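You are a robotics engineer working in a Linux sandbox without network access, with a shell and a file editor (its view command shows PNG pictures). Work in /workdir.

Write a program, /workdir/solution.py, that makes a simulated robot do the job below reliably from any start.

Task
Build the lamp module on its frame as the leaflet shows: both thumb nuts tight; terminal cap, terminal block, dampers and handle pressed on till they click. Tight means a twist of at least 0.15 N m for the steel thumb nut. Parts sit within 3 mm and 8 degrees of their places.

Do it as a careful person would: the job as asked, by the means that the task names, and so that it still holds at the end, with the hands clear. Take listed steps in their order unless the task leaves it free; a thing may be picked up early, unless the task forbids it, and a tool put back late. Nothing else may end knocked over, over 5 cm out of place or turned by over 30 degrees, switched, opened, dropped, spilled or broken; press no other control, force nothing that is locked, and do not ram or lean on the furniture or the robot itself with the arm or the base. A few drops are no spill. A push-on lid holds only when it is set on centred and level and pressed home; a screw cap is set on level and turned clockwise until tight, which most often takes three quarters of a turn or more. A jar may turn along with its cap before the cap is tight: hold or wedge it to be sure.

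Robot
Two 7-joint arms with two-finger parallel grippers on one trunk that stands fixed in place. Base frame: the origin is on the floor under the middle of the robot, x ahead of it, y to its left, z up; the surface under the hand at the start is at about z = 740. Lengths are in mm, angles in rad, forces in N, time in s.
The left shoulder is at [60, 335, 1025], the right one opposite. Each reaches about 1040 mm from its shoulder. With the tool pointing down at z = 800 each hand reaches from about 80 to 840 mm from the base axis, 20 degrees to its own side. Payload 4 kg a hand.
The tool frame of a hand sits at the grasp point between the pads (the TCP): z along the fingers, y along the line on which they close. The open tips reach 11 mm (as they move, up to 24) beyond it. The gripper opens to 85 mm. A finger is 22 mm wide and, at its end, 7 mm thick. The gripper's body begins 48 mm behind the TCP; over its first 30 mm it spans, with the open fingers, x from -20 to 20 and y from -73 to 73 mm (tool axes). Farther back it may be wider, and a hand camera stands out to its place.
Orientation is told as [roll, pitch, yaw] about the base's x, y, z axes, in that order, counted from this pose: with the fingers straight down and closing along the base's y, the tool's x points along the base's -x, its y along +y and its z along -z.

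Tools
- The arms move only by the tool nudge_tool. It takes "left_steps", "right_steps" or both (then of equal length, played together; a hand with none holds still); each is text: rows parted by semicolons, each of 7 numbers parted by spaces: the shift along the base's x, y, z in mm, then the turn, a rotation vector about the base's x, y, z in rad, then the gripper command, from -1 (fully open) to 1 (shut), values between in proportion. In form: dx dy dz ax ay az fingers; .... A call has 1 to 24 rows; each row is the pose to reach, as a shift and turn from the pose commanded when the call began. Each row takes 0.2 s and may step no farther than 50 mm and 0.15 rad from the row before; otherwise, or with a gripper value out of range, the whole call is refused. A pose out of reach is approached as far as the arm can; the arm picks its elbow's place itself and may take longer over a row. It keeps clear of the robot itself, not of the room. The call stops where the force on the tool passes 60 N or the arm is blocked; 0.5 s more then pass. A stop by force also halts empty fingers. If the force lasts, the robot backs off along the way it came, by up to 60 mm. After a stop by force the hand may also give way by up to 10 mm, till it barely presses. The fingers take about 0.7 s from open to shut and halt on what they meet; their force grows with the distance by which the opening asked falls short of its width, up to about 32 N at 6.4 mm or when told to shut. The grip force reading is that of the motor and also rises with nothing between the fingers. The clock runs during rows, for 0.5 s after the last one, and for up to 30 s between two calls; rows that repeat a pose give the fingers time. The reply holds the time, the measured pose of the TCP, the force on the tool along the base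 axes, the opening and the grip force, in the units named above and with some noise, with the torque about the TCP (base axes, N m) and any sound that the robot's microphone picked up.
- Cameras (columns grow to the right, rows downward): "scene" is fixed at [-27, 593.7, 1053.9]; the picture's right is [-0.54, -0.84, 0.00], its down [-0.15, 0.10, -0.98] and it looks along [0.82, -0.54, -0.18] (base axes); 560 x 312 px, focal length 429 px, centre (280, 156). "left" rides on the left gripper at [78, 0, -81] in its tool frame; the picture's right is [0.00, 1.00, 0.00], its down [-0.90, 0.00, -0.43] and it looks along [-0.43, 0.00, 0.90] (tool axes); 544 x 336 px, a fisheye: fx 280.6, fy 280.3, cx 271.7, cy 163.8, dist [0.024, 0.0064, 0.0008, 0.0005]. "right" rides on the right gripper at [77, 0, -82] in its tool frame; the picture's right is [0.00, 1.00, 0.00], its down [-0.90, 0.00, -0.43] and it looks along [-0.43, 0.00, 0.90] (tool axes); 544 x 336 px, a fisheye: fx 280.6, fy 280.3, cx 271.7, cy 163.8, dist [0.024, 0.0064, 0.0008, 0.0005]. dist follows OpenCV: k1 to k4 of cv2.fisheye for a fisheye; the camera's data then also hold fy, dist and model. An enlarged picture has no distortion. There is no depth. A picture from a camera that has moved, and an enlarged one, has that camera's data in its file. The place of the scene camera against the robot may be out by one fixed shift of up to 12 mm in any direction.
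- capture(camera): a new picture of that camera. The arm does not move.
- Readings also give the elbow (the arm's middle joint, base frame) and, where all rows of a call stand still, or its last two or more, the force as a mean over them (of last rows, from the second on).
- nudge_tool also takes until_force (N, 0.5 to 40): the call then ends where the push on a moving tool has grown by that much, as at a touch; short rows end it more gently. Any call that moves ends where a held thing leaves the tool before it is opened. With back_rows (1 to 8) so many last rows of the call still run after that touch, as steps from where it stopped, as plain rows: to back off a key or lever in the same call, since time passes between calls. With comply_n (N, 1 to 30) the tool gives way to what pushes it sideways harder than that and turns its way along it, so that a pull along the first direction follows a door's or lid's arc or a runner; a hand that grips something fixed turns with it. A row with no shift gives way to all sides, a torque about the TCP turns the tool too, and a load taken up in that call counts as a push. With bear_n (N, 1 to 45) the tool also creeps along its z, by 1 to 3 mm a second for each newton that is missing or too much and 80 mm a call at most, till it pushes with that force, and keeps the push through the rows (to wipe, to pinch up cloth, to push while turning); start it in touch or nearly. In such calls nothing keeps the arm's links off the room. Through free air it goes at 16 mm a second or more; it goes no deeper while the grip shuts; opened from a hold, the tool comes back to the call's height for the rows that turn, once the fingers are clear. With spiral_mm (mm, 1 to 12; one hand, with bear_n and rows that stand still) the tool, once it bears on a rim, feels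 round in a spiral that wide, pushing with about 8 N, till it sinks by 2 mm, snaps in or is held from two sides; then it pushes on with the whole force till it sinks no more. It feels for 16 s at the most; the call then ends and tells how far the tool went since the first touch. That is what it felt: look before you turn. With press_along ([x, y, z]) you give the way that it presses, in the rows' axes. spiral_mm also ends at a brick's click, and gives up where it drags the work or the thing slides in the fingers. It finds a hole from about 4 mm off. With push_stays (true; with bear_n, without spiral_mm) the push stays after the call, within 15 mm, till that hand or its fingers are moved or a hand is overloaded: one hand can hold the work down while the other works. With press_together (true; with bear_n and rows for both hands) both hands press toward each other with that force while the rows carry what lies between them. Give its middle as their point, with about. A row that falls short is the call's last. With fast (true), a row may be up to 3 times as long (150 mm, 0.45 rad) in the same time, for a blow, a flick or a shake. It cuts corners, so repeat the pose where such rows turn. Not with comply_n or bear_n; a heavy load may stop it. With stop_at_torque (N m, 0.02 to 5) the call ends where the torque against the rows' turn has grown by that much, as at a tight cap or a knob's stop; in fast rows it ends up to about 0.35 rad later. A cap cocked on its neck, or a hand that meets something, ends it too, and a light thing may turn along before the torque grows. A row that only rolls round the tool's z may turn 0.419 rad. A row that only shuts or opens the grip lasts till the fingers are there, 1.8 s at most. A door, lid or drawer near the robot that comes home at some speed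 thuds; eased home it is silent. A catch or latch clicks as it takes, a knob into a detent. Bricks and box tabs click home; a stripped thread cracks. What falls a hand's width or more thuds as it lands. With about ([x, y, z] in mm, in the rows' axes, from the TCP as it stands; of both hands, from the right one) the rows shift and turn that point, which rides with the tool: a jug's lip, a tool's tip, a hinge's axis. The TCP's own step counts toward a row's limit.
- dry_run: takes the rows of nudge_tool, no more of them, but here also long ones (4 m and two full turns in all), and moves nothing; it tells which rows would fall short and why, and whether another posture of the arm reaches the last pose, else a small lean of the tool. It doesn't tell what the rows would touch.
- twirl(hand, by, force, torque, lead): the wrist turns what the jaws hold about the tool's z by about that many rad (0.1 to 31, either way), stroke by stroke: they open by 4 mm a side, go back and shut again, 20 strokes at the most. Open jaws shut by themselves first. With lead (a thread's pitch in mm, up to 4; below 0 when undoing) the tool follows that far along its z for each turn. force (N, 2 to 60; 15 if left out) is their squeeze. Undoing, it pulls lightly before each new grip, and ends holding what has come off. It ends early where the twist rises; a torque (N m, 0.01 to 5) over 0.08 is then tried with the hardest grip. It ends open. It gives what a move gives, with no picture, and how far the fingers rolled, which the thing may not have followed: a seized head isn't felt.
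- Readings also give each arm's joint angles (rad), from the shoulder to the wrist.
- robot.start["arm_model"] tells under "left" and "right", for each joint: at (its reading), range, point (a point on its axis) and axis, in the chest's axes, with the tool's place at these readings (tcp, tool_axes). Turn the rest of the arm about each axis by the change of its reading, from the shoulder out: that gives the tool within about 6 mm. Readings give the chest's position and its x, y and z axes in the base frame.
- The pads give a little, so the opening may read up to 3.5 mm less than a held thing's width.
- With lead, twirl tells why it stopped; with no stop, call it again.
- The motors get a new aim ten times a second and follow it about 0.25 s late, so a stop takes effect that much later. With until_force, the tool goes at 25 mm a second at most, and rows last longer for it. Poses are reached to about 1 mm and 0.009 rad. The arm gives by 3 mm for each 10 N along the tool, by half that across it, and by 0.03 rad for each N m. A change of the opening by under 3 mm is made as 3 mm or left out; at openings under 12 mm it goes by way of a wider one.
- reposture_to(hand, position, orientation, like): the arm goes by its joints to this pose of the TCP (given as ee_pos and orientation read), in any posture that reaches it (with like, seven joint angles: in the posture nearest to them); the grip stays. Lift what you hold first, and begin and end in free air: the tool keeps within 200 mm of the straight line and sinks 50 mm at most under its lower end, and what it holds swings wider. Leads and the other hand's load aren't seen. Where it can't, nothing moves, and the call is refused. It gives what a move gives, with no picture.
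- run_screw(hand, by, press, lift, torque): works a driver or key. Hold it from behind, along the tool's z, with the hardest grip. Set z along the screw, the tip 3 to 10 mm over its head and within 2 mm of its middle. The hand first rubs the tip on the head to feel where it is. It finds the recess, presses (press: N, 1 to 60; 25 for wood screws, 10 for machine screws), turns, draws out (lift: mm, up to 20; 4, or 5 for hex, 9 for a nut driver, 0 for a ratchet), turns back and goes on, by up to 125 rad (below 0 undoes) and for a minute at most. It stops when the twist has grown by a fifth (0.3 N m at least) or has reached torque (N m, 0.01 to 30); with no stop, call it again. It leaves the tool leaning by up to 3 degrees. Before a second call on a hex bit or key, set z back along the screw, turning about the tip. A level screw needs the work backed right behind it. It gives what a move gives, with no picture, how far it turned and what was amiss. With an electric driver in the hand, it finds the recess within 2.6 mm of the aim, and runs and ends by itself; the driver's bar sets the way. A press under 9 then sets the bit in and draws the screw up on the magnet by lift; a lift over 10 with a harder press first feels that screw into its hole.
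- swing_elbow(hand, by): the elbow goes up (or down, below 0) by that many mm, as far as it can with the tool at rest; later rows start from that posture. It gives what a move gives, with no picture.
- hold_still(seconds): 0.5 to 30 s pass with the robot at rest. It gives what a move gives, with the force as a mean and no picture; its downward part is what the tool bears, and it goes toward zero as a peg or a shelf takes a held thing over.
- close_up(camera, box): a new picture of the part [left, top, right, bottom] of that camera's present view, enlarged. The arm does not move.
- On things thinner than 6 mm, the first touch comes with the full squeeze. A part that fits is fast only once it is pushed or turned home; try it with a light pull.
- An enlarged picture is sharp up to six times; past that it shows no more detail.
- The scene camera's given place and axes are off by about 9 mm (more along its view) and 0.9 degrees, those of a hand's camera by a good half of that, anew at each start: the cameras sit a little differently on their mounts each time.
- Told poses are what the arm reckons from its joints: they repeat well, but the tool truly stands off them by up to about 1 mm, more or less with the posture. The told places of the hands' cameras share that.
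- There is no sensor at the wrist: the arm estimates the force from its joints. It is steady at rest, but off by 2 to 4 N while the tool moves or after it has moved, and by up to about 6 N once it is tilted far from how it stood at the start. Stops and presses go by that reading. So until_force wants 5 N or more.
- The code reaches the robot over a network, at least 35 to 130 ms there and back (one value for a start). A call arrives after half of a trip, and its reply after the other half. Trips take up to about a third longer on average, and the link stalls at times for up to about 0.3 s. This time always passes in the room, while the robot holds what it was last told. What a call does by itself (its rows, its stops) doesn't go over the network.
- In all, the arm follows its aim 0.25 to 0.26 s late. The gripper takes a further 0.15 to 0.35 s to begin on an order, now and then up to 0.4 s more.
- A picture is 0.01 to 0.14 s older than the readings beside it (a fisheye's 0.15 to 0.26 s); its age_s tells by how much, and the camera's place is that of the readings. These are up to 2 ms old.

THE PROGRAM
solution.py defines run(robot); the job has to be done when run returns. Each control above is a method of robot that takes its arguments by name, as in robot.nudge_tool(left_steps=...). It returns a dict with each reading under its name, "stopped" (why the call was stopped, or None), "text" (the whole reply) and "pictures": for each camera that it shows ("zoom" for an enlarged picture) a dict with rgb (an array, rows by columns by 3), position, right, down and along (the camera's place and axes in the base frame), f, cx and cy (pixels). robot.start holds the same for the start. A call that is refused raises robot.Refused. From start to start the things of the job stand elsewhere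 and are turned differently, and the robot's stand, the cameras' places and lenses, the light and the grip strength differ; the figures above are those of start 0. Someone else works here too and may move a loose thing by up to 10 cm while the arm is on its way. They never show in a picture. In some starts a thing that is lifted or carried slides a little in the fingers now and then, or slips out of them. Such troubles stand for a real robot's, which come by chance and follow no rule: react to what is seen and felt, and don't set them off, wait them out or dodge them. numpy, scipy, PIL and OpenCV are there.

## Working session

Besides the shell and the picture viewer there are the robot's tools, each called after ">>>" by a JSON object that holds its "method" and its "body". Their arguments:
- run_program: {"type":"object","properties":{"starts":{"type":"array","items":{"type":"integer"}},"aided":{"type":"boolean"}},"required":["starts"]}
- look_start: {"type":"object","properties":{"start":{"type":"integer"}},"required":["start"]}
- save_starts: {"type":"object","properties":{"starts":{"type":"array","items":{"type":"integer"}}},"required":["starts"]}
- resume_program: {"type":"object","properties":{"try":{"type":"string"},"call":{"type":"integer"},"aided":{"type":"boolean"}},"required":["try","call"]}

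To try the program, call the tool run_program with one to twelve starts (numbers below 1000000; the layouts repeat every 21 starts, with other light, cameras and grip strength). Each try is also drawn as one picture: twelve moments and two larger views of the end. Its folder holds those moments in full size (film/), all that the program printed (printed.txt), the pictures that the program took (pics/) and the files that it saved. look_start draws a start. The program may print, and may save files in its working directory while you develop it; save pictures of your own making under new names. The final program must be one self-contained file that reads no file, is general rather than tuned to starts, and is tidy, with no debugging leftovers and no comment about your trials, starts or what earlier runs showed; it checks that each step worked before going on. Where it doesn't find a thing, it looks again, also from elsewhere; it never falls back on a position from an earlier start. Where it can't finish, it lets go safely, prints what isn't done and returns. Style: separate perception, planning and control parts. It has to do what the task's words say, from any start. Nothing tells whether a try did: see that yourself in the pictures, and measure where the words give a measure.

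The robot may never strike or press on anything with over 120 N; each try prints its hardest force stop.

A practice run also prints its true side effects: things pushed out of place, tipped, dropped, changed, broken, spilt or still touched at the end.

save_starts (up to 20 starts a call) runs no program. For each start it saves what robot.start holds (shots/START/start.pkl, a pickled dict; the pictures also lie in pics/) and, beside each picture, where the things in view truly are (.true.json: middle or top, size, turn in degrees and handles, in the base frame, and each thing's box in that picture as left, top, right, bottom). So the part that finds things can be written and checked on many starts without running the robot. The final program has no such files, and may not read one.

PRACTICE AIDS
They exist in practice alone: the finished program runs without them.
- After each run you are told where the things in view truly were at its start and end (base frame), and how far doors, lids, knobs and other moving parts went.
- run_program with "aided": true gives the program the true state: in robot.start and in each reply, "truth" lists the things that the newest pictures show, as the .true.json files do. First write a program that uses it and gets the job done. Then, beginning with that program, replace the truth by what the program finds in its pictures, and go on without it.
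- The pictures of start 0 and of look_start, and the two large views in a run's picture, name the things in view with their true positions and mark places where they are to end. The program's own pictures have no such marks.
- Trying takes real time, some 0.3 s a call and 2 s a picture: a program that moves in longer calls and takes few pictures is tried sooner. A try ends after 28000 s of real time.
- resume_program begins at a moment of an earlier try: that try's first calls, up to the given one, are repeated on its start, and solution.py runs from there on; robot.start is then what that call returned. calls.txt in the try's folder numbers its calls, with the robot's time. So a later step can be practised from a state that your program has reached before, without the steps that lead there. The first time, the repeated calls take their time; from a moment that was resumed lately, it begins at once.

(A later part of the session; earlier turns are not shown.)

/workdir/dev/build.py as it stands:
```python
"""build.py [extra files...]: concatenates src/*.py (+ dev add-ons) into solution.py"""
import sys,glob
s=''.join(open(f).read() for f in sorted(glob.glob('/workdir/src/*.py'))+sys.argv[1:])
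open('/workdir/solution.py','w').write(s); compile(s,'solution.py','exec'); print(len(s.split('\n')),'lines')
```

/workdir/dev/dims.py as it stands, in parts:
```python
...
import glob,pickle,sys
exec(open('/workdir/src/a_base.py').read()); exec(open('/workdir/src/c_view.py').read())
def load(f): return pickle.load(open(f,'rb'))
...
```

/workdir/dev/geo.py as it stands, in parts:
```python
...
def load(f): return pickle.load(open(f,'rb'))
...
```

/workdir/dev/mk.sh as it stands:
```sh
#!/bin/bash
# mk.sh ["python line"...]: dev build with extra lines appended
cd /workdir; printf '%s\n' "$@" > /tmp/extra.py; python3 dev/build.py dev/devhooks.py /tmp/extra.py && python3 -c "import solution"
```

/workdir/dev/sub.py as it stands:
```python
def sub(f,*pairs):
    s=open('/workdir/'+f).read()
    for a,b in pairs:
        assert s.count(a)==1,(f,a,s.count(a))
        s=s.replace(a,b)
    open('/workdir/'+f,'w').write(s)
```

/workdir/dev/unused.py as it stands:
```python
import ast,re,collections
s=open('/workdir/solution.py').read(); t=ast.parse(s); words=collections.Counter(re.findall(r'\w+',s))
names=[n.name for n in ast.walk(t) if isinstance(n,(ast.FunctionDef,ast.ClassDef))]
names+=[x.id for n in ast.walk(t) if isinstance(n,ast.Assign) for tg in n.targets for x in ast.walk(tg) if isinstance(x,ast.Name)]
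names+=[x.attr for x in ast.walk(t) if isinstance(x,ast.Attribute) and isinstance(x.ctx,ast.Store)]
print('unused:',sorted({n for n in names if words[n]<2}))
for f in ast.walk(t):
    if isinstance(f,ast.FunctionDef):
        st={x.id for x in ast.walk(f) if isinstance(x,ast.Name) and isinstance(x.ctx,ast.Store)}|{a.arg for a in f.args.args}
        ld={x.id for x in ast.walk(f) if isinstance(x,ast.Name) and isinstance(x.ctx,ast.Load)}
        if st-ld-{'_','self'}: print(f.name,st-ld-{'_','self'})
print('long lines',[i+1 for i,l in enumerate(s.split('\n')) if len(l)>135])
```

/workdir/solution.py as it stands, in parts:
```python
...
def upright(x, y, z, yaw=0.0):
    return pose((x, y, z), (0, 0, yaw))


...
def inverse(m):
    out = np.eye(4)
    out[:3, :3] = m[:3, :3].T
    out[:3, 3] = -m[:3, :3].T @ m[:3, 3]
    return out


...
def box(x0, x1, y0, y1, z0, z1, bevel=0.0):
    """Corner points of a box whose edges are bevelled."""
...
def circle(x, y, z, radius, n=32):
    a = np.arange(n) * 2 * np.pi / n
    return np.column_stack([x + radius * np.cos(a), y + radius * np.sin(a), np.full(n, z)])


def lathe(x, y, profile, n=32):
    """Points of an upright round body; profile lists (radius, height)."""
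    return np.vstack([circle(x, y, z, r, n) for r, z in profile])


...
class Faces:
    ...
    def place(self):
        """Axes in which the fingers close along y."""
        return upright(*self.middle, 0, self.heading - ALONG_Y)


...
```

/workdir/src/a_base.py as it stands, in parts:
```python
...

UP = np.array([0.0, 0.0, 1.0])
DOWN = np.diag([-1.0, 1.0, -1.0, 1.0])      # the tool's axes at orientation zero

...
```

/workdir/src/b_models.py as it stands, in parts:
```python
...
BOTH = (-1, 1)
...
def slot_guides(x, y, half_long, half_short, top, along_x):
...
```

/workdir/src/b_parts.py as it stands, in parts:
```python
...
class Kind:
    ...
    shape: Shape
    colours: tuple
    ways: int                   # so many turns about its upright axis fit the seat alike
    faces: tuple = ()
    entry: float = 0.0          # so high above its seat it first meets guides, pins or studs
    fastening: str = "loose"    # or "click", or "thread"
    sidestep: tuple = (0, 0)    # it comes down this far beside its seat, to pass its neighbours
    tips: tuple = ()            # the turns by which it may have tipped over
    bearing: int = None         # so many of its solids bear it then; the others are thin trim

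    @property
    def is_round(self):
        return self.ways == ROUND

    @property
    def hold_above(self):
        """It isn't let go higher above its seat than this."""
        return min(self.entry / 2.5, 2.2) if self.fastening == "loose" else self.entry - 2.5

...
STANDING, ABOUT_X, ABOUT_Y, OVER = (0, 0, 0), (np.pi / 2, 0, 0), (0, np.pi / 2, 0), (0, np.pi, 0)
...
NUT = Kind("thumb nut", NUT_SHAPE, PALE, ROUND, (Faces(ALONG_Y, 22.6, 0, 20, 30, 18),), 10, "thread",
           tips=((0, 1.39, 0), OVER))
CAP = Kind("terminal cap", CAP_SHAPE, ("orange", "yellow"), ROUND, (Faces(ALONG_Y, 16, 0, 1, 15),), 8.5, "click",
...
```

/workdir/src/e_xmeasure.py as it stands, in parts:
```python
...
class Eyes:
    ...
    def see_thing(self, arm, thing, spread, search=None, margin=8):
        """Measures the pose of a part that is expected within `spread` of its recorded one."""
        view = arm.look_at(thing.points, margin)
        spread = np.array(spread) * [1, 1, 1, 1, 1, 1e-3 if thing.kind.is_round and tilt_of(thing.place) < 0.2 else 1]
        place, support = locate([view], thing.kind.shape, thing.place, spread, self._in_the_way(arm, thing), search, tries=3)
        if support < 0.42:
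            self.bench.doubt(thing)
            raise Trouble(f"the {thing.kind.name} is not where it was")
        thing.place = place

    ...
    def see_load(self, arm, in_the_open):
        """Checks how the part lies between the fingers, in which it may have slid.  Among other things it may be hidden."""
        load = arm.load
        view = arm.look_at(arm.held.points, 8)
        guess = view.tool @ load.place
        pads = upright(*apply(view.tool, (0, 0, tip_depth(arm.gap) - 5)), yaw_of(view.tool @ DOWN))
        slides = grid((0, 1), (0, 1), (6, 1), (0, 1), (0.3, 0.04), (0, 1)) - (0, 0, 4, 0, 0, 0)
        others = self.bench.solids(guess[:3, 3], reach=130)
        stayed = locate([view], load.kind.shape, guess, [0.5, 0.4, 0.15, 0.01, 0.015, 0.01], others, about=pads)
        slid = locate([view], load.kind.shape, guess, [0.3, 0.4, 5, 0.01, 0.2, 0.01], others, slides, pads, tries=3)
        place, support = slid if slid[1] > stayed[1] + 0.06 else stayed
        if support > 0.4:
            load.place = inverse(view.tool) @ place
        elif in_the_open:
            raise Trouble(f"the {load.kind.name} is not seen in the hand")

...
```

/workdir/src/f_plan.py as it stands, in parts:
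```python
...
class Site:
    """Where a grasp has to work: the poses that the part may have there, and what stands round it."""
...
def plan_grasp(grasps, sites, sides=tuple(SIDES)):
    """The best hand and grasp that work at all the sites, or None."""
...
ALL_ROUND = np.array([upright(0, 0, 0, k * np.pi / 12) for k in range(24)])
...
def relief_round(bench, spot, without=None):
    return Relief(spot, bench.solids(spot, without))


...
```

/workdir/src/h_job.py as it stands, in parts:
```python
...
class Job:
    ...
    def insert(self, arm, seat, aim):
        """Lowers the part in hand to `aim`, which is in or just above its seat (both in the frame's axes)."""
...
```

View /tmp/m.png

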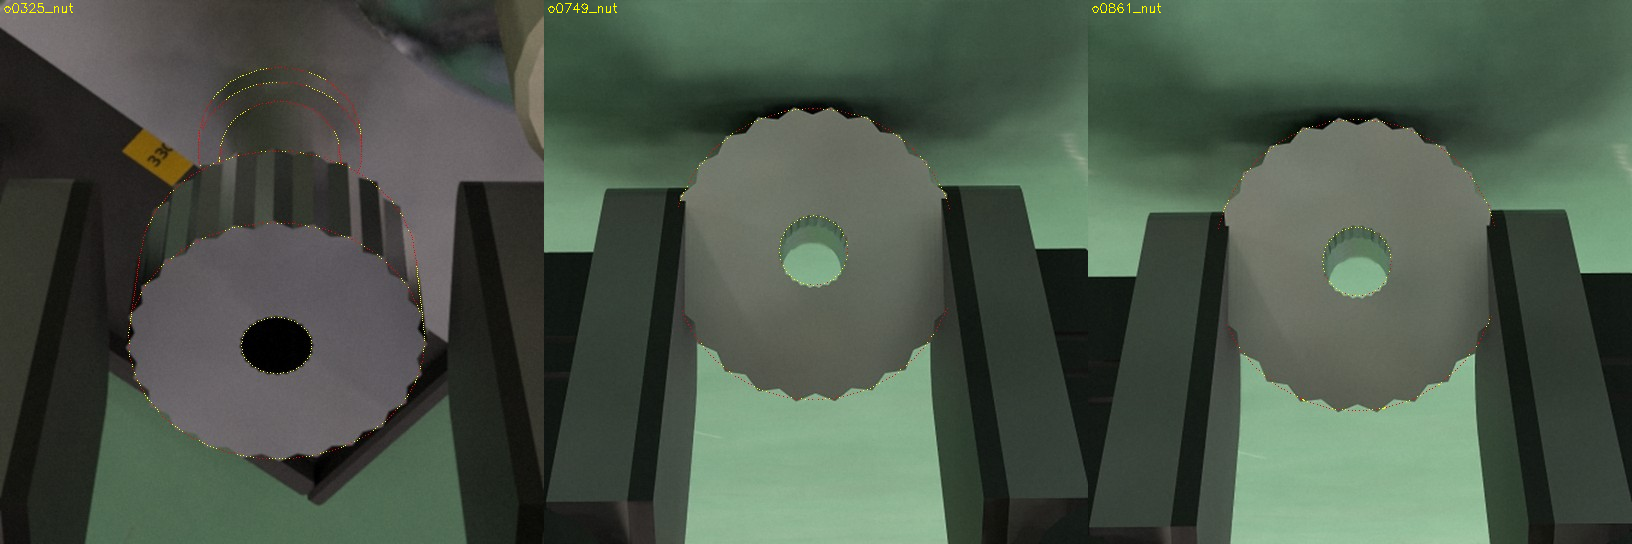

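```bash
cd /workdir && python3 - <<'E'
import sys; sys.path.insert(0,'dev')
from sub import sub
sub('src/a_base.py',("UP = np.array([0.0, 0.0, 1.0])\n",""))
sub('src/b_parts.py',("""    bearing: int = None         # so many of its solids bear it then; the others are thin trim
""","""    bearing: int = None         # so many of its solids bear it then; the others are thin trim
    proof: float = 0.41         # the share of its edges that a close picture has to bear out; a knurled rim shows fewer
"""),("""           tips=((0, 1.39, 0), OVER))""","""           tips=((0, 1.39, 0), OVER), proof=0.3)"""))
sub('src/e_xmeasure.py',("if support < 0.42:","if support < thing.kind.proof:"),("if support > 0.4:\n            load","if support > load.kind.proof:\n            load"))
E
python3 dev/build.py; python3 dev/unused.py; awk 'length>128{print FILENAME": "FNR": "length}' src/*.py | wc -l;  awk 'length>132{print FILENAME": "FNR": "$0}' src/*.py
```

```text
2176 lines
unused: ['run']
long lines [253, 1028, 1581]
21
src/b_models.py: 51:     guides = [wall for x, half_long, half_short in slots for wall in slot_guides(x, 0, half_long + 0.5, half_short + 0.5, 17.5, False)]
src/b_models.py: 57:     return Shape([lathe(0, 0, [(radius, 0), (radius, groove)]), lathe(0, 0, [(radius, groove + 0.2), (radius, 15.2), (radius - 0.8, 16)])],
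src/b_models.py: 77: DUCT_SHAPE = Shape([box(-22, 22, -5.53, 5.53, 0, 32, 0.87)] + [box(-16, 16, -6.4, 6.4, z, z + 1.64) for z in 11.33 + 4 * np.arange(4)],
src/e_stray.py: 102:     return [Thing(kind, thing.place @ centre @ turn @ inverse(centre)) for turn in turns if norm(np.abs(turn[:3, :3]) @ size - size) < 2.5]
src/f_plan.py: 371:     costs = np.linalg.norm(spots - near[:2], axis=1) + 8 * np.maximum(85 - room, 0) + np.maximum(spots[:, 0] - 620, 0) + 1e4 * on_frame
src/f_plan.py: 398:     """A move to a free spot that stands a part up; failing that, one that lays it handier for the next.  None if there is neither."""
src/f_plan.py: 408:             places = np.array([upright(*spot, 0) @ way @ upright(*-spot, 0) @ place for way in ALL_ROUND for place in laid.ways[:4]])
src/f_plan.py: 422:     return plan_grasp(touches, [Site(upright(*thing.place[:2, 3], goal[2, 3]) @ ALL_ROUND, relief_round(bench, thing.middle, thing))], sides)
```

```bash
cd /workdir && cat src/b_models.py src/e_recognise.py src/e_stray.py
```

```text
# ======================================================================================================
# What the things look like.  Each has its origin under its middle; the frame has it under the lamp's place.
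# ======================================================================================================

BOTH = (-1, 1)
TABLE = 740.0
FLOOR = 6.0
LABEL = (-54, 0, FLOOR)
STUDS = [(-38, 0), (38, 0)]


def slot_guides(x, y, half_long, half_short, top, along_x):
    boxes = []
    for s in BOTH:
        walls = [(s * half_long, s * (half_long + 2.5), -half_short - 2.5, half_short + 2.5)]
        walls += [(s * (half_long - 3.8), s * half_long, q * half_short, q * (half_short + 2.5)) for q in BOTH]
        for u0, u1, v0, v1 in walls:
            if not along_x:
                u0, u1, v0, v1 = v0, v1, u0, u1
            boxes.append(box(x + u0, x + u1, y + v0, y + v1, FLOOR, top, 0.6))
    return boxes


def corner_guides(half, arm, top):
    return [wall for s in BOTH for q in BOTH
            for wall in (box(s * half, s * (half + 2.5), q * (half - arm), q * (half + 2.5), FLOOR, top, 0.6),
                         box(s * (half - arm), s * half, q * half, q * (half + 2.5), FLOOR, top, 0.6))]


def frame_shape():
    solids = [box(-84, 91, -45, 45, 0, FLOOR - 0.05, 0.8)]
    solids += [box(-84, 91, s * 42.5, s * 45, FLOOR, 10, 0.6) for s in BOTH]
    solids += [box(x, x + 2.5, -42.5, 42.5, FLOOR, 10, 0.6) for x in (-84, 88.5)]
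    for x, y in STUDS:
        solids += [lathe(x, y, [(4.45, FLOOR), (4.45, 25.1)], 20), lathe(x, y, [(2.5, 25.1), (2.5, 36.5), (1.5, 38)], 20)]
    solids += [lathe(x, s * y, [(2.97, FLOOR), (2.97, 14.6), (2, 16)], 20) for x, y in ((-70, 16), (-54, 31)) for s in BOTH]
    solids += corner_guides(16.6, 4.5, 10) + corner_guides(26.6, 5.5, 26)
    solids += [box(s * 20.2, s * 26.6, q * 20.2, q * 26.6, FLOOR, 20, 0.6) for s in BOTH for q in BOTH]
    solids += slot_guides(0, 35.5, 20.6, 3.1, 17, True) + slot_guides(0, -35.5, 20.6, 3.1, 17, True)
    solids += slot_guides(56, 0, 22.6, 6.1, 16, False) + slot_guides(76, 20, 12.6, 8.1, 13, False)
    solids += slot_guides(76, -20, 11.6, 3.1, 16, False)
    marks = [circle(x, s * 35, FLOOR + 0.15, 2.94, 20) for x in (-75, 40) for s in BOTH]
    marks += [rectangle(-61.1, -46.9, -3.55, 3.55, FLOOR + 0.05), circle(0, 0, FLOOR + 0.05, 13.93)]
    return Shape(solids, marks)


def holder_shape():
    slots = [(-55, 20.6, 3.1), (-20, 20.6, 3.1), (18, 22.6, 6.1), (55, 11.6, 3.1)]
    guides = [wall for x, half_long, half_short in slots for wall in slot_guides(x, 0, half_long + 0.5, half_short + 0.5, 17.5, False)]
    return Shape([box(-72, 72, -35, 35, 0, 7.5, 0.8)], hidden=guides, creases=False)


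def plug_shape(radius, groove, bore):
    """A round push-on part with a groove at that height and a hole in its underside."""
    return Shape([lathe(0, 0, [(radius, 0), (radius, groove)]), lathe(0, 0, [(radius, groove + 0.2), (radius, 15.2), (radius - 0.8, 16)])],
                 [circle(0, 0, 0, bore, 20)[::-1]], creases=False)


FRAME_SHAPE = frame_shape()
HOLDER_SHAPE = holder_shape()
DOME = [(22.4 * np.cos(a), 6.1 + 28.2 * np.sin(a)) for a in np.linspace(0.02, 1.16, 14)]
GLASS_SHAPE = Shape([box(-16, 16, -16, 16, 0, 10, 1.0)],
                    [circle(0, 0, 10.1, 12.75), rectangle(-15.1, 15.1, -15.1, 15.1, 10.01),
                     circle(0, 0, -0.1, 12.75)[::-1], rectangle(-15.1, 15.1, -15.1, 15.1, -0.01)[::-1]], creases=False)
LAMP_SHAPE = Shape([box(-26, 26, -26, 26, 0, 6.4, 0.85), lathe(0, 0, DOME), lathe(0, 0, [(9, 31), (9, 47.1), (8.45, 47.7)]),
              lathe(0, 0, [(2.32, 47.7), (2.32, 54.7), (1.25, 56)], 16)], creases=False)
SCREEN_SHAPE = Shape([box(-20, 20, -2.5, 2.5, 0, 28, 0.87)]
                     + [box(x - 0.53, x + 0.53, -3.5, 3.5, 4.2, 23.8) for x in (np.arange(12) - 5.5) * 2.583],
                     [panel(-16, 16, s * 2.52, 4, 24) for s in BOTH])
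PLATE_SHAPE = Shape([box(-46, 46, -28.9, 28.9, 0, 3, 0.3)] + [box(-17.4, 17.4, s * 26.8, s * 29, 3, 14, 0.3) for s in BOTH],
              [circle(0, 0, 3, 23.67), circle(-38, 0, 3, 3.13, 20), circle(38, 0, 3, 3.13, 20)], creases=False)
NUT_SHAPE = Shape([lathe(0, 0, [(7.5, 0), (7.5, 2.65)]), lathe(0, 0, [(5.47, 2.65), (5.47, 20.2)]),
             lathe(0, 0, [(11.28, 20.2), (11.28, 30)])], [circle(0, 0, 30, 2.69, 20), circle(0, 0, 0, 2.69, 20)[::-1]])
CAP_SHAPE = plug_shape(7.96, 9.6, 2.9)
DUCT_SHAPE = Shape([box(-22, 22, -5.53, 5.53, 0, 32, 0.87)] + [box(-16, 16, -6.4, 6.4, z, z + 1.64) for z in 11.33 + 4 * np.arange(4)],
                   [panel(-16, 16, s * 5.58, max(z, 10.1), min(z + 2.36, 26.15)) for z in 8.97 + 4 * np.arange(5) for s in BOTH],
                   creases=False)
BLOCK_SHAPE = Shape([box(-7.5, 7.5, -12, 12, 0, 24, 0.65)],
              [circle(0, s * 6.1, 24.05, r, 20) for s in BOTH for r in (2.2, 3.43)], creases=False)
CARD_SHAPE = Shape([box(-11, 11, -2.5, 2.5, 0, 28, 0.85), box(-4.4, 4.4, -3.2, 3.2, 14.1, 21.9)],
                   [panel(x - 1, x + 1, s * 2.55, 1.5, 8.6) for x in (-4.5, -1.5, 1.5, 4.5) for s in BOTH], creases=False)
DAMPER_SHAPE = plug_shape(7.47, 11.8, 3.35)
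HANDLE_SHAPE = Shape([lathe(0, s * 16, [(5.96, 0), (5.96, 30.5)]) for s in BOTH] + [box(-6, 6, -22.95, 22.95, 28, 39.1, 2.55)],
                     [circle(0, s * 16, 0, 3.2, 20)[::-1] for s in BOTH], creases=False)


def tip_depth(gap):
    """How far the finger tips stand beyond the TCP at this opening."""
    return np.sqrt(57 ** 2 - (gap / 2 - 6) ** 2) - 32.5


def finger_solids(gap, s, corner=4.7):
    """Pad (with corners of that radius), the rib behind it, knuckle and links of one finger, in tool axes."""
    y, tip = gap / 2, tip_depth(gap)
    outline = [(q * (11 - corner * (1 - np.cos(a))), corner * (1 - np.sin(a))) for q in BOTH for a in np.linspace(0, np.pi / 2, 5)]
    pad = [(x, s * (y + out), tip - up) for x, up in outline + [(-11, 37.4), (11, 37.4)] for out in (0, 6.6)]
    rib = [(q * 7.5, s * (y + out), tip - up) for q in BOTH
           for out, up in ((6.6, 7.1), (10.85, 7.1), (13.25, 10.7), (13.25, 36), (6.6, 36))]
    knuckle = [(q * 14, s * (y + out), tip - up) for q in BOTH
               for out, up in ((1, 38), (14, 36.5), (28, 41), (32, 47), (1, 52), (32, 52))]
    links = [(q * 14, s * (y + out), tip - 52) for q in BOTH for out in (1, 32)]
    links += [(q * 20, s * (y + out), tip - 62) for q in BOTH for out in (0, 38)]
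    links += [(q * 20, s * out, -85) for q in BOTH for out in (6, 72)]
    return [np.array(points) for points in (pad, rib, knuckle, links)]


HAND_BODY = [box(-20, 20, -42, 42, -48, -95), box(-42, 42, -44, 44, -92, -190),
             box(56, 102, -20, 20, -74, -122), box(-58, -28, -20, 20, -76, -138)]


@functools.lru_cache(maxsize=64)
def _fingers_shape(gap):
    left, right = finger_solids(gap, -1), finger_solids(gap, 1)
    return Shape(left[:2] + right[:2], hidden=left[2:] + right[2:])


def fingers_shape(gap):
    return _fingers_shape(round(gap, 1))


# ======================================================================================================
# Perception: which thing stands where
# ======================================================================================================

LEAST_SCORE = 0.47      # of a sighting that counts


def patches(view, colours):
    """Convex outlines of the patches of these colours that lie wholly in view, with bench top round them."""
    for blot in view.blots(colours, 3, 5):
        if cv2.contourArea(blot) < 60 or not view.contains(blot).all():
            continue
        hull, blank = cv2.convexHull(blot), np.zeros(view.colours.shape, np.uint8)
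        rim = view.colours[cv2.polylines(blank.copy(), [hull], True, 1, 13) > cv2.fillConvexPoly(blank, hull, 1)]
        if (rim == 0).mean() > 0.35 and (rim < 0).mean() < 0.1:
            yield hull[:, 0].astype(np.float32)


def centroid(outline):
    moments = cv2.moments(outline)
    return np.array([moments["m10"], moments["m01"]]) / moments["m00"]


def lay_over(view, patch, points, place):
    """Shifts a pose level until the points' outline is centred on the patch.  Returns it with their overlap (0 to 1)."""
    outline = view.outline(apply(place, points))
    ends = view.at_height([centroid(outline), centroid(patch)], apply(place, points.mean(0))[2])
    outline = (outline + centroid(patch) - centroid(outline)).astype(np.float32)
    shared = cv2.intersectConvexConvex(outline, patch)[0]
    return pose(ends[1] - ends[0]) @ place, shared / (cv2.contourArea(outline) + cv2.contourArea(patch) - shared)


def headings(kind, tip):
    """The yaws that are tried for a part which is tipped so."""
    ways = kind.ways if tip in (STANDING, OVER) else 1
    return [0.0] if ways == ROUND else np.arange(0, 2 * np.pi / ways - 0.01, np.pi / 24)


def peaks(scores):
    """The places of the local maxima in a ring of scores, the highest first."""
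    return [k for k in np.argsort(-scores) if scores[k] >= max(scores[k - 1], scores[(k + 1) % len(scores)])]


def outline_guesses(views, kind):
    """Upright poses in which the kind's outline matches a patch of its colours, as (overlap, pose), the best first."""
    points = kind.shape.points[ConvexHull(kind.shape.points).vertices]
    guesses = []
    for view in views:
        for patch in patches(view, kind.colours):
            spot = view.at_height(centroid(patch), TABLE + 8)[0]
            tried = [lay_over(view, patch, points, upright(*spot[:2], TABLE, yaw)) for yaw in headings(kind, STANDING)]
            shares = np.array([share for _, share in tried])
            guesses += [tried[k][::-1] for k in peaks(shares) if shares[k] > max(shares.max() - 0.08, 0.55)]
    return sorted(guesses, key=lambda guess: -guess[0])


def alike(kind, a, b, within):
    """Whether two poses of a part are about the same."""
    return norm(a[:3, 3] - b[:3, 3]) < within and min(norm(turn_of(inverse(a) @ b @ way)) for way in kind.turns) < 0.3


def distinct(kind, guesses, within, most):
    """The first of these (score, pose) that are not alike."""
    kept = []
    for score, place in guesses:
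        if len(kept) < most and not any(alike(kind, place, earlier, within) for _, earlier in kept):
            kept.append((score, place))
    return kept


def best_views(views, thing, count=2):
    """The views that show the thing whole, and most nearly from above."""
    def rating(view):
        pixels = view.project(thing.points)
        shown = view.contains(pixels)
        columns, rows = pixels[shown].astype(int).T
        return (view.colours[rows, columns] >= 0).sum() / len(pixels) - norm((view.camera[:2, 3] - thing.place[:2, 3])) / 1500

    ranked = sorted(views, key=rating, reverse=True)
    return ranked[:1] + [view for view in ranked[1:count] if rating(view) > 0.75]


def colour_share(view, thing):
    """How much of what the thing covers in the view has its colours."""
    covered = view.cover([apply(thing.place, body) for body in thing.kind.shape.bodies]) & (view.colours >= 0)
    return (view.mask(thing.kind.colours) & covered).sum() / max(covered.sum(), 1)


def examine(views, kind, place, doubt, others=()):
    """Fits a guessed pose that may be off by `doubt`.  Returns how well edges and colours bear it out, and the thing."""
    near = best_views(views, Thing(kind, place))
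    turn = 0.0 if kind.is_round else doubt / 45
    place, support = locate(near, kind.shape, place, [doubt, doubt, 1, 0.003, 0.003, turn + 1e-4], others,
                            search=plane_search(doubt, turn), reach_mm=2.4 if doubt > 2 else 1.2)
    score = support * min(colour_share(near[0], Thing(kind, place)) / 0.25, 1)
    if kind is FRAME and near[0].mask(["yellow"])[near[0].cover([apply(place, circle(*LABEL, 6))])].any():
        score += 0.2
    return score, Thing(kind, place)


def sightings(views, kind):
    """Things of this kind that stand on the bench top, as (score, thing)."""
    return [(score * overlap, thing) for overlap, place in distinct(kind, outline_guesses(views, kind), 6, 10)
            for score, thing in [examine(views, kind, place, 4.5)]]


def slot_sightings(views, holder, kinds):
    """The parts in the holder's slots, as (score, thing).  Turns the holder's record the way round that suits them best."""
    ways = [(place, [examine(views, kind, place @ slot, 1.0, [(HOLDER_SHAPE, place)]) for kind, slot in SLOTS if kind in kinds])
            for place in holder.place @ HOLDER.turns]
    holder.place, found = max(ways, key=lambda way: sum(max(score - 0.4, 0) for score, _ in way[1]))
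    return found


def overlaps(a, b, margin=2):
    """Whether the middle of one thing lies over the other."""
    return any(cv2.pointPolygonTest(cv2.convexHull(p.points[:, :2].astype(np.float32)), tuple(q.middle[:2]), True) > -margin
               for p, q in ((a, b), (b, a)))


def choose(found, kinds, taken=()):
    """The best sightings that don't overlap, at most as many of each kind as `kinds` lists."""
    chosen = []
    for score, thing in sorted(found, key=lambda sighting: -sighting[0]):
        wanted = kinds.count(thing.kind) > [other.kind for other in chosen].count(thing.kind)
        if score > LEAST_SCORE and wanted and not any(overlaps(thing, other) for other in [*taken, *chosen]):
            chosen.append(thing)
    return chosen


def find_backdrop(views, things):
    """Wedges that stand for the leaflet and whatever else big rises behind the work, or None."""
    spots = [np.empty((0, 3))]
    for view in views:
        for blot in view.blots(COLOURS, 5, 1, view.cover([thing.points for thing in things], 9)):
            points = view.at_height(blot, TABLE)
            if cv2.contourArea(blot) > 4000 and points[:, 0].min() > 750:
                spots.append(points)
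    spots = np.vstack(spots)
    feet = [(spots[np.abs(spots[:, 1] - y) < 20, 0].min(), y) for y in np.unique((spots[:, 1] / 20).round()) * 20]
    wedges = [np.array([(x + back, y + 10 * s, TABLE + up) for s in BOTH for back, up in ((0, 0), (90, 230), (200, 230), (200, 0))])
              for x, y in feet]
    return Shape(wedges) if wedges else None


class Bench:
    """What is known of the bench: the frame, what is built on it, and what stands round it."""

    def __init__(self):
        self.frame = self.holder = self.backdrop = None
        self.loose = []
        self.leads = []         # parts whose pose is in doubt, the latest first
        self.built = []         # kinds with their poses in the frame's axes

    def stands(self):
        return [thing for thing in (self.frame, self.holder) if thing]

    def mounted(self):
        return [Thing(kind, self.frame.place @ seat) for kind, seat in self.built]

    def things(self):
        return self.stands() + self.mounted() + self.loose

    def solids(self, spot, without=None, reach=230):
        """All that stands within reach of a spot, as shapes with their poses."""
        near = [thing.solid for thing in self.things() if thing is not without and norm(thing.middle[:2] - spot[:2]) < reach]
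        return near + ([(self.backdrop, np.eye(4))] if self.backdrop else [])

    def place_frame(self, place):
        """Records a new pose of the frame, and so of what lies on it."""
        self.frame = self.frame or Thing(FRAME, place)
        for thing in self.loose:
            if overlaps(thing, self.frame):
                thing.place = place @ inverse(self.frame.place) @ thing.place
        self.frame.place = place

    def doubt(self, thing):
        """Takes a part off the record and keeps its pose as a lead."""
        self.loose = [other for other in self.loose if other is not thing]
        self.leads = [thing] + [other for other in self.leads if other is not thing]

    def missing(self, kinds):
        missing = list(kinds)
        for thing in self.loose:
            missing.remove(thing.kind)
        return missing

    def recognise(self, views, kinds, wary):
        """Brings the record up to date.  When wary, parts that show where none was recorded count only as leads."""
        frames = sightings(views, FRAME)
        if self.frame:
            frames = [(score + 0.1 * np.cos(yaw_of(thing.place) - yaw_of(self.frame.place)), thing) for score, thing in frames]
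        stands = {thing.kind: thing for thing in choose(frames + sightings(views, HOLDER), [FRAME, HOLDER])}
        if FRAME in stands:
            self.place_frame(stands[FRAME].place)
        self.holder = stands.get(HOLDER, self.holder)
        checks = [examine(views, thing.kind, thing.place, 1.5, self.solids(thing.middle, thing, 130)) for thing in self.loose]
        for thing, (score, _) in zip(self.loose, checks):
            if score < LEAST_SCORE:
                self.doubt(thing)
        seen = choose(slot_sightings(views, self.holder, kinds), self.missing(kinds), self.loose) if self.holder else []
        missing = self.missing(kinds)
        for thing in seen:
            missing.remove(thing.kind)
        seen += choose([found for kind in set(missing) for found in sightings(views, kind)], missing, self.stands() + self.loose)
        if wary:
            self.leads = seen + self.leads
        else:
            self.loose += seen
        self.backdrop = find_backdrop(views, self.things() + seen)


# ======================================================================================================
# Perception: a part that has been pushed or has fallen, and may lie anyhow
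# ======================================================================================================

STRAY_REACH = 24        # so far from the spot that is looked at it may lie
PERCHES = {FRAME: 14, HOLDER: 14, PLATE: 28}        # about so high it lies on these


def stray_spots(views, kind, bench):
    """Where the kind's colours show apart from all that is known, the largest patches first."""
    known = [thing.points for thing in bench.things() if {*thing.kind.colours} & {*kind.colours}]
    known += bench.backdrop.bodies if bench.backdrop else []
    found = []
    for view in views:
        for blot in view.blots(kind.colours, 3, 7, view.cover(known, 4)):
            rim = view.at_height(blot, TABLE + 8)
            area = cv2.contourArea(rim[:, :2].astype(np.float32))
            if area > 35 and np.ptp(rim, axis=0).max() < 2 * np.ptp(kind.shape.points, axis=0).max() + 25:
                found.append((area * (1 if view.contains(blot).all() else 0.2), rim.mean(0)))
    return [spot for _, spot in sorted(found, key=lambda patch: -patch[0])]


def leads_to(kind, bench, views):
    """Poses near which a missing part may lie, the likeliest first: where it was seen, where its colours show, the stands."""
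    spots = stray_spots(views, kind, bench)[:12]
    spots += [apply(stand.place, (x, y, 0)) for stand in bench.stands() for y in (-22, 22) for x in (-66, -22, 22, 66)]
    leads = [lead for lead in bench.leads if lead.kind is kind]
    for spot in spots:
        if all(norm(spot[:2] - lead.middle[:2]) > 0.7 * STRAY_REACH for lead in leads):
            leads.append(Thing(kind, upright(*spot[:2], TABLE)))
    return leads


def shifts_of(place, shifts):
    """Shifts along the base's axes, as changes of a pose."""
    changes = np.tile(np.eye(4), (len(shifts), 1, 1))
    changes[:, :3, 3] = shifts @ place[:3, :3]
    return changes


def lying_guesses(view, kind, spot, tip, floor):
    """The poses round a spot that a view from above suggests for a part which is tipped so."""
    shifts = grid((STRAY_REACH, 1.5), (STRAY_REACH, 1.5), (0, 1))
    tint = cv2.blur(view.mask(kind.colours).astype(np.float32), (15, 15))
    tried = []
    for yaw in headings(kind, tip):
        place = upright(*spot[:2], floor, yaw) @ kind.lying(tip)
        scores = match_edges(view, kind.shape, inverse(view.camera) @ place, shifts_of(place, shifts), 1.0)
        inside = np.vstack([(body.mean(0) + body[::len(body) // 6]) / 2 for body in kind.shape.bodies[:3]])
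        pixels = view.project((apply(place, inside) + shifts[:, None]).reshape(-1, 3)).reshape(len(shifts), -1, 2)
        scores *= 0.1 + sample(tint, pixels).mean(1)
        for _ in range(3):
            best = scores.argmax()
            tried.append((scores[best], pose(shifts[best]) @ place))
            scores[np.linalg.norm(shifts - shifts[best], axis=1) < 8] = 0
    return distinct(kind, sorted(tried, key=lambda guess: -guess[0]), 8, 4)


def settle(views, kind, place, others):
    """Lets a rough pose shift, rise and tilt, less from round to round, to where its edges suit the views best."""
    scatter = np.random.default_rng(0).normal(size=(1500, 6)) * [2.5, 2.5, 7, 0.2, 0.2, 0.08]
    scatter *= np.linspace(0, 1.3, len(scatter))[:, None]
    for share in (1, 0.7, 0.45, 0.25):
        about = pose(apply(place, kind.centre))
        changes = inverse(place) @ about @ poses(share * scatter) @ inverse(about) @ place
        scores = sum(match_edges(view, kind.shape, inverse(view.camera) @ place, changes, 0.5 + share, view.screens(others))
                     for view in views)
        place = place @ changes[scores.argmax()]
    return locate(views, kind.shape, place, [2, 2, 2, 0.1, 0.1, 0.1], others, about=pose(apply(place, kind.centre)))[0]


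def is_possible(views, thing, things):
    """Whether a part may lie so: with its colours in the views, and not sunk into the bench top or the other things."""
    inner = apply(thing.place, np.vstack([(body + body.mean(0)) / 2 for body in thing.kind.shape.bodies]))
    return (thing.kind.lowest(thing.place) > TABLE - 3.5 and np.mean([colour_share(view, thing) for view in views]) > 0.25
            and all(norm(thing.middle - other.middle) > 8 for other in things if other.kind is thing.kind)
            and not any(other.kind.shape.holds(apply(inverse(other.place), inner), 2) for other in things))


def evidence(views, thing, others):
    """How much more of the thing's edges the views show than chance would, in mm, and the share of them that they show.

    Each view may be off a little, as the arms don't quite agree.
    """
    shape, surplus, borne, count = thing.kind.shape, 0.0, 0.0, 1.0
    for view in views:
        place = locate([view], shape, thing.place, [0.8] * 3 + [0.01] * 3, others, about=pose(thing.middle), reach_mm=2.4)[0]
        trace, whole = (Trace(view, shape, inverse(view.camera) @ place, screens, 0.6) for screens in (view.screens(others), ()))
        support = trace.support(np.zeros(len(trace.edges)))
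        surplus += (support - 0.4).sum() * 6 / trace.scale
        borne, count = borne + support.sum(), count + max(len(support), 0.4 * len(whole.edges))
    return surplus, borne / count


def look_alikes(thing):
    """The part turned over about its centre in the ways that leave its outline much as it is."""
    kind, centre = thing.kind, pose(thing.kind.centre)
    size = np.ptp(kind.shape.points, axis=0)
    turns = [pose(turn=(angle, 0, 0)) for angle in np.arange(4) * np.pi / 2]
    return [Thing(kind, thing.place @ centre @ turn @ inverse(centre)) for turn in turns if norm(np.abs(turn[:3, :3]) @ size - size) < 2.5]


def squared_up(thing):
    """The handiest of the poses that look alike, and flat on the bench top if it is nearly so."""
    kind, place = thing.kind, thing.place
    if kind in (GLASS, SCREEN) and place[2, 2] < 0:
        place = place @ pose(2 * kind.centre, OVER)
    if kind.is_round:
        place = upright(*place[:3, 3], np.arctan2(place[1, 2], place[0, 2])) @ pose(turn=(0, tilt_of(place), 0))
    for tip, way in itertools.product((STANDING, *kind.tips), kind.turns):
        off = place @ way @ inverse(kind.lying(tip))
        if tilt_of(off) < 0.06 and off[2, 3] < TABLE + 1.5:
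            return upright(*apply(place, kind.centre)[:2], TABLE, yaw_of(off)) @ kind.lying(tip)
    return raised(place, max(TABLE - kind.lowest(place), 0))


def find_stray(views, lead, things):
    """The part that lies near a lead, or None.  The first view is from above, the others from the sides."""
    kind, spot = lead.kind, lead.middle
    things = [thing for thing in things if norm(thing.middle[:2] - spot[:2]) < 130]
    others = [thing.solid for thing in things]
    floors = {0} | {PERCHES.get(thing.kind, 0) for thing in things if overlaps(thing, lead, 20)}
    tips = [STANDING, *kind.tips]
    if len(floors) > 1:
        tips += [tuple(share * np.array(tip)) for tip in kind.tips if tip != OVER for share in (0.5, 1.5)]
    guesses = [guess for tip in tips for floor in floors for guess in lying_guesses(views[0], kind, spot, tip, TABLE + floor)]
    guesses = [(1, lead.place)] + sorted(guesses, key=lambda guess: -guess[0])[:20]
    guesses = distinct(kind, [(score, settle(views, kind, place, others)) for score, place in guesses], 1.5, 20)
    settled = [Thing(kind, place) for _, place in guesses if is_possible(views, Thing(kind, place), things)]
    if not settled:
        return None

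    def best(tried):
        return max(((*evidence(views, thing, others), thing) for thing in tried), key=lambda sighting: sighting[0])

    _, support, thing = best(look_alikes(best(settled)[2]))
    return Thing(kind, squared_up(thing)) if support > 0.56 else None
```

```bash
cd /workdir && cp solution.py /tmp/before.py && python3 - <<'E'
import sys; sys.path.insert(0,'dev')
from sub import sub
sub('src/b_models.py',
("    guides = [wall for x, half_long, half_short in slots for wall in slot_guides(x, 0, half_long + 0.5, half_short + 0.5, 17.5, False)]",
 "    guides = [wall for x, half_long, half_short in slots\n              for wall in slot_guides(x, 0, half_long + 0.5, half_short + 0.5, 17.5, False)]"),
("(radius, groove)]), lathe(0, 0, [(radius, groove + 0.2)","(radius, groove)]),\n                  lathe(0, 0, [(radius, groove + 0.2)"),
("0, 32, 0.87)] + [box(-16, 16, -6.4","0, 32, 0.87)]\n                   + [box(-16, 16, -6.4"),
("(8.45, 47.7)]),\n              lathe","(8.45, 47.7)]),\n                    lathe"),
("for s in BOTH],\n              [circle(0, 0, 3, 23.67)","for s in BOTH],\n                    [circle(0, 0, 3, 23.67)"),
("(5.47, 20.2)]),\n             lathe(0, 0, [(11.28, 20.2), (11.28, 30)])], [circle","(5.47, 20.2)]),\n                   lathe(0, 0, [(11.28, 20.2), (11.28, 30)])],\n                  [circle"),
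("24, 0.65)],\n              [circle(0, s * 6.1","24, 0.65)],\n                    [circle(0, s * 6.1"),
)
sub('src/e_stray.py',("@ inverse(centre)) for turn in turns if norm","@ inverse(centre))\n            for turn in turns if norm"))
sub('src/f_plan.py',
("+ 8 * np.maximum(85 - room, 0) + np.maximum(spots[:, 0] - 620, 0) + 1e4 * on_frame","+ np.maximum(spots[:, 0] - 620, 0)\n    costs += 8 * np.maximum(85 - room, 0) + 1e4 * on_frame"),
('"""A move to a free spot that stands a part up; failing that, one that lays it handier for the next.  None if there is neither."""',
 '"""A move to a free spot that stands a part up; failing that, one that lays it handier for the next; or None."""'),
("@ upright(*-spot, 0) @ place for way in ALL_ROUND","@ upright(*-spot, 0) @ place\n                               for way in ALL_ROUND"),
("    return plan_grasp(touches, [Site(upright(*thing.place[:2, 3], goal[2, 3]) @ ALL_ROUND, relief_round(bench, thing.middle, thing))], sides)",
 "    site = Site(upright(*thing.place[:2, 3], goal[2, 3]) @ ALL_ROUND, relief_round(bench, thing.middle, thing))\n    return plan_grasp(touches, [site], sides)"))
E
python3 dev/build.py; python3 dev/unused.py; awk 'length>125{print FILENAME": "FNR": "$0}' src/*.py; cp solution.py dev/clean_candidate.py; dev/mk.sh
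```

```text
2184 lines
unused: ['run']
long lines []
src/b_models.py: 82:                    [panel(-16, 16, s * 5.58, max(z, 10.1), min(z + 2.36, 26.15)) for z in 8.97 + 4 * np.arange(5) for s in BOTH],
src/b_models.py: 89: HANDLE_SHAPE = Shape([lathe(0, s * 16, [(5.96, 0), (5.96, 30.5)]) for s in BOTH] + [box(-6, 6, -22.95, 22.95, 28, 39.1, 2.55)],
src/b_models.py: 101:     outline = [(q * (11 - corner * (1 - np.cos(a))), corner * (1 - np.sin(a))) for q in BOTH for a in np.linspace(0, np.pi / 2, 5)]
src/e_recognise.py: 79:         return (view.colours[rows, columns] >= 0).sum() / len(pixels) - norm((view.camera[:2, 3] - thing.place[:2, 3])) / 1500
src/e_recognise.py: 111:     ways = [(place, [examine(views, kind, place @ slot, 1.0, [(HOLDER_SHAPE, place)]) for kind, slot in SLOTS if kind in kinds])
src/e_recognise.py: 143:     wedges = [np.array([(x + back, y + 10 * s, TABLE + up) for s in BOTH for back, up in ((0, 0), (90, 230), (200, 230), (200, 0))])
src/e_recognise.py: 194:             frames = [(score + 0.1 * np.cos(yaw_of(thing.place) - yaw_of(self.frame.place)), thing) for score, thing in frames]
src/e_recognise.py: 199:         checks = [examine(views, thing.kind, thing.place, 1.5, self.solids(thing.middle, thing, 130)) for thing in self.loose]
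src/e_recognise.py: 207:         seen += choose([found for kind in set(missing) for found in sightings(views, kind)], missing, self.stands() + self.loose)
src/e_stray.py: 26:     """Poses near which a missing part may lie, the likeliest first: where it was seen, where its colours show, the stands."""
src/e_stray.py: 90:         trace, whole = (Trace(view, shape, inverse(view.camera) @ place, screens, 0.6) for screens in (view.screens(others), ()))
src/e_stray.py: 129:     guesses = [guess for tip in tips for floor in floors for guess in lying_guesses(views[0], kind, spot, tip, TABLE + floor)]
src/e_xmeasure.py: 14:         return self.bench.solids(thing.middle, thing, 130) + ([arm.held.solid] if arm.load and arm.load.kind is not FRAME else [])
src/e_xmeasure.py: 84:         return locate([view], LAMP_SHAPE, lamp.place, [1, 1, 0.3, 0.005, 0.005, 1e-4], others)[0] @ inverse(lamp.place) @ goal
src/f_plan.py: 91:         return np.clip(((points[:, :2] - self.corner) / self.CELL).round().astype(int), 0, int(2 * self.HALF / self.CELL) - 1)
src/f_plan.py: 128:     """For finger tips at these places on the faces: the area that a pad covers, how far that lies off centre and up the pad."""
src/f_plan.py: 144:     """The grasps that put enough of the pads on the part.  Deep, central, upright ones that the camera sees from above are best."""
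src/f_plan.py: 148:         tips = np.array(list(itertools.product(offsets, [0], np.arange(faces.high - 3, max(faces.low - 3, faces.high - 19), -1.5))))
src/f_plan.py: 150:         costs = 90 / areas + (off_centre / (10 if kind.fastening == "loose" else 5)) ** 2 + (np.maximum(6.5 - depths, 0) / 1.6) ** 2
src/f_plan.py: 332:         room = min(others.query(apply(upright(*(start + share * change[:2]), 0, yaw + share * change[2]), outline)[:, :2])[0].min()
src/f_plan.py: 338:     changes = [change for change in grid((MOST_SHIFT, 7), (MOST_SHIFT, 7), (MOST_TURN, 0.11)) if norm(change[:2]) <= MOST_SHIFT]
src/f_plan.py: 360:     """Which way round, and how far above its seat, a part is let go that lies so in the hand; None if that grasp won't do."""
src/f_plan.py: 378:     for attitude, spot in itertools.product((np.eye(4), pose(turn=turn_of(thing.place))), free_spots(bench, thing.middle, thing)):
src/f_plan.py: 379:         yield Site(upright(*spot, TABLE - thing.kind.lowest(attitude)) @ ALL_ROUND @ attitude, relief_round(bench, spot, thing))
src/f_plan.py: 395:     return next(filter(None, (plan_grasp(grasps, [pick, site]) for site in resting_sites(bench, thing))), None) if grasps else None
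src/f_plan.py: 435:         plans = [(plan_grasp(grasps_of(NUT), [Site(places, relief, sweep=(*stroke, 0))], [side]), stroke) for stroke in strokes]
src/g_arm.py: 62:         self.clicks += any(line.startswith("heard") and ("snap" in line or "click" in line) for line in reply["text"].splitlines())
src/h_job.py: 184:             arm.move(raised(goal @ inverse(arm.load.place), hover + 4), raised(goal @ inverse(arm.load.place), hover), step=4)
2319 lines
```

>>> {"method": "run_program", "body": {"starts": [74,83]}}

```text
start 74: the program ran to its end; ended at 1343 s after 691 calls; force stops 0; side effects: none; picture: runs/027_start74/film.png
truly, at the start (base frame, mm): lamp frame middle [663.0, 42.0, 759.0], turned -86.0 degrees; front glass middle [640.0, 194.0, 745.0], turned -89.0 degrees; vent screen middle [748.0, -183.0, 762.0], turned 3.0 degrees; vent screen middle [750.0, -218.0, 762.0], turned 3.0 degrees; reflector lamp middle [737.0, 197.0, 768.0], turned -80.0 degrees; clamp plate middle [735.0, 298.0, 747.0], turned -80.0 degrees; air duct middle [751.0, -255.0, 764.0], turned 3.0 degrees; hour counter card middle [753.0, -292.0, 762.0], turned 3.0 degrees; steel thumb nut middle [570.0, 242.0, 755.0], turned -74.0 degrees; blue damper middle [576.0, -4.0, 748.0], turned -63.0 degrees; steel thumb nut middle [572.0, 296.0, 755.0], turned -81.0 degrees; blue damper middle [676.0, -127.0, 748.0], turned -86.0 degrees; terminal cap middle [752.0, 104.0, 748.0], turned -123.0 degrees; terminal block middle [708.0, -74.0, 752.0], turned -80.0 degrees; lamp handle middle [661.0, -265.0, 759.0], turned -112.0 degrees; slotted parts holder middle [750.0, -238.0, 748.0], turned -87.0 degrees
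truly, at the end (base frame, mm): lamp frame middle [662.0, 43.0, 759.0], turned -86.0 degrees; front glass middle [662.0, 46.0, 751.0], turned -86.0 degrees; vent screen middle [697.0, 49.0, 760.0], turned -86.0 degrees; vent screen middle [626.0, 44.0, 760.0], turned -86.0 degrees; reflector lamp middle [662.0, 46.0, 788.0], turned -86.0 degrees; clamp plate middle [662.0, 47.0, 774.0], turned -85.0 degrees; air duct middle [666.0, -9.0, 762.0], turned 4.0 degrees; hour counter card middle [647.0, -31.0, 760.0], turned 4.0 degrees; steel thumb nut middle [665.0, 9.0, 784.0], turned 93.0 degrees; blue damper middle [627.0, 98.0, 754.0], turned 16.0 degrees; steel thumb nut middle [659.0, 84.0, 783.0], turned 78.0 degrees; blue damper middle [689.0, 102.0, 754.0], turned -37.0 degrees; terminal cap middle [662.0, 46.0, 816.0], turned 135.0 degrees; terminal block middle [688.0, -28.0, 758.0], turned -87.0 degrees; lamp handle middle [657.0, 116.0, 766.0], turned -86.0 degrees; slotted parts holder middle [750.0, -238.0, 748.0], turned -87.0 degrees
The lamp module is built.

start 83: the program ran to its end; ended at 1468 s after 775 calls; force stops 0; side effects: none; picture: runs/027_start83/film.png
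truly, at the start (base frame, mm): lamp frame middle [699.0, 68.0, 759.0], turned -92.0 degrees; front glass middle [615.0, 147.0, 745.0], turned -104.0 degrees; vent screen middle [775.0, -158.0, 762.0], turned -4.0 degrees; vent screen middle [772.0, -193.0, 762.0], turned -4.0 degrees; reflector lamp middle [739.0, 220.0, 768.0], turned -112.0 degrees; clamp plate middle [801.0, 347.0, 747.0], turned -95.0 degrees; air duct middle [769.0, -231.0, 764.0], turned -4.0 degrees; hour counter card middle [767.0, -268.0, 762.0], turned -4.0 degrees; steel thumb nut middle [719.0, 315.0, 755.0], turned -67.0 degrees; blue damper middle [712.0, -57.0, 748.0], turned -119.0 degrees; steel thumb nut middle [551.0, 319.0, 755.0], turned -65.0 degrees; blue damper middle [541.0, -81.0, 748.0], turned -84.0 degrees; terminal cap middle [826.0, 266.0, 748.0], turned -104.0 degrees; terminal block middle [587.0, -65.0, 752.0], turned -101.0 degrees; lamp handle middle [539.0, -133.0, 759.0], turned -116.0 degrees; slotted parts holder middle [771.0, -213.0, 748.0], turned -94.0 degrees
truly, at the end (base frame, mm): lamp frame middle [702.0, 70.0, 759.0], turned -91.0 degrees; front glass middle [702.0, 73.0, 751.0], turned -91.0 degrees; vent screen middle [737.0, 73.0, 760.0], turned -91.0 degrees; vent screen middle [666.0, 74.0, 760.0], turned -91.0 degrees; reflector lamp middle [702.0, 73.0, 788.0], turned -91.0 degrees; clamp plate middle [701.0, 74.0, 774.0], turned 89.0 degrees; air duct middle [701.0, 17.0, 762.0], turned -1.0 degrees; hour counter card middle [681.0, -3.0, 760.0], turned 0.0 degrees; steel thumb nut middle [701.0, 35.0, 784.0], turned 20.0 degrees; blue damper middle [734.0, 127.0, 754.0], turned -44.0 degrees; steel thumb nut middle [702.0, 111.0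, 783.0], turned 88.0 degrees; blue damper middle [672.0, 127.0, 754.0], turned -9.0 degrees; terminal cap middle [702.0, 73.0, 816.0], turned 164.0 degrees; terminal block middle [721.0, -3.0, 758.0], turned -91.0 degrees; lamp handle middle [703.0, 143.0, 766.0], turned -90.0 degrees; slotted parts holder middle [770.0, -213.0, 748.0], turned -94.0 degrees
The lamp module is built.
```

```bash
cd /workdir; python3 dev/sum.py 027_; grep -c "snap" runs/027_start*/all.txt; cat runs/027_start83/printed.txt
```

```text
74 p14 p18 damp:RETRY#573 p22 p30 p25
83 scre:RETRY#139 scre:RETRY#174+++++ p14 p12 p27 damp:RETRY#706 p13 p18
runs/027_start74/all.txt:5
runs/027_start83/all.txt:5
The lamp module is built.
```

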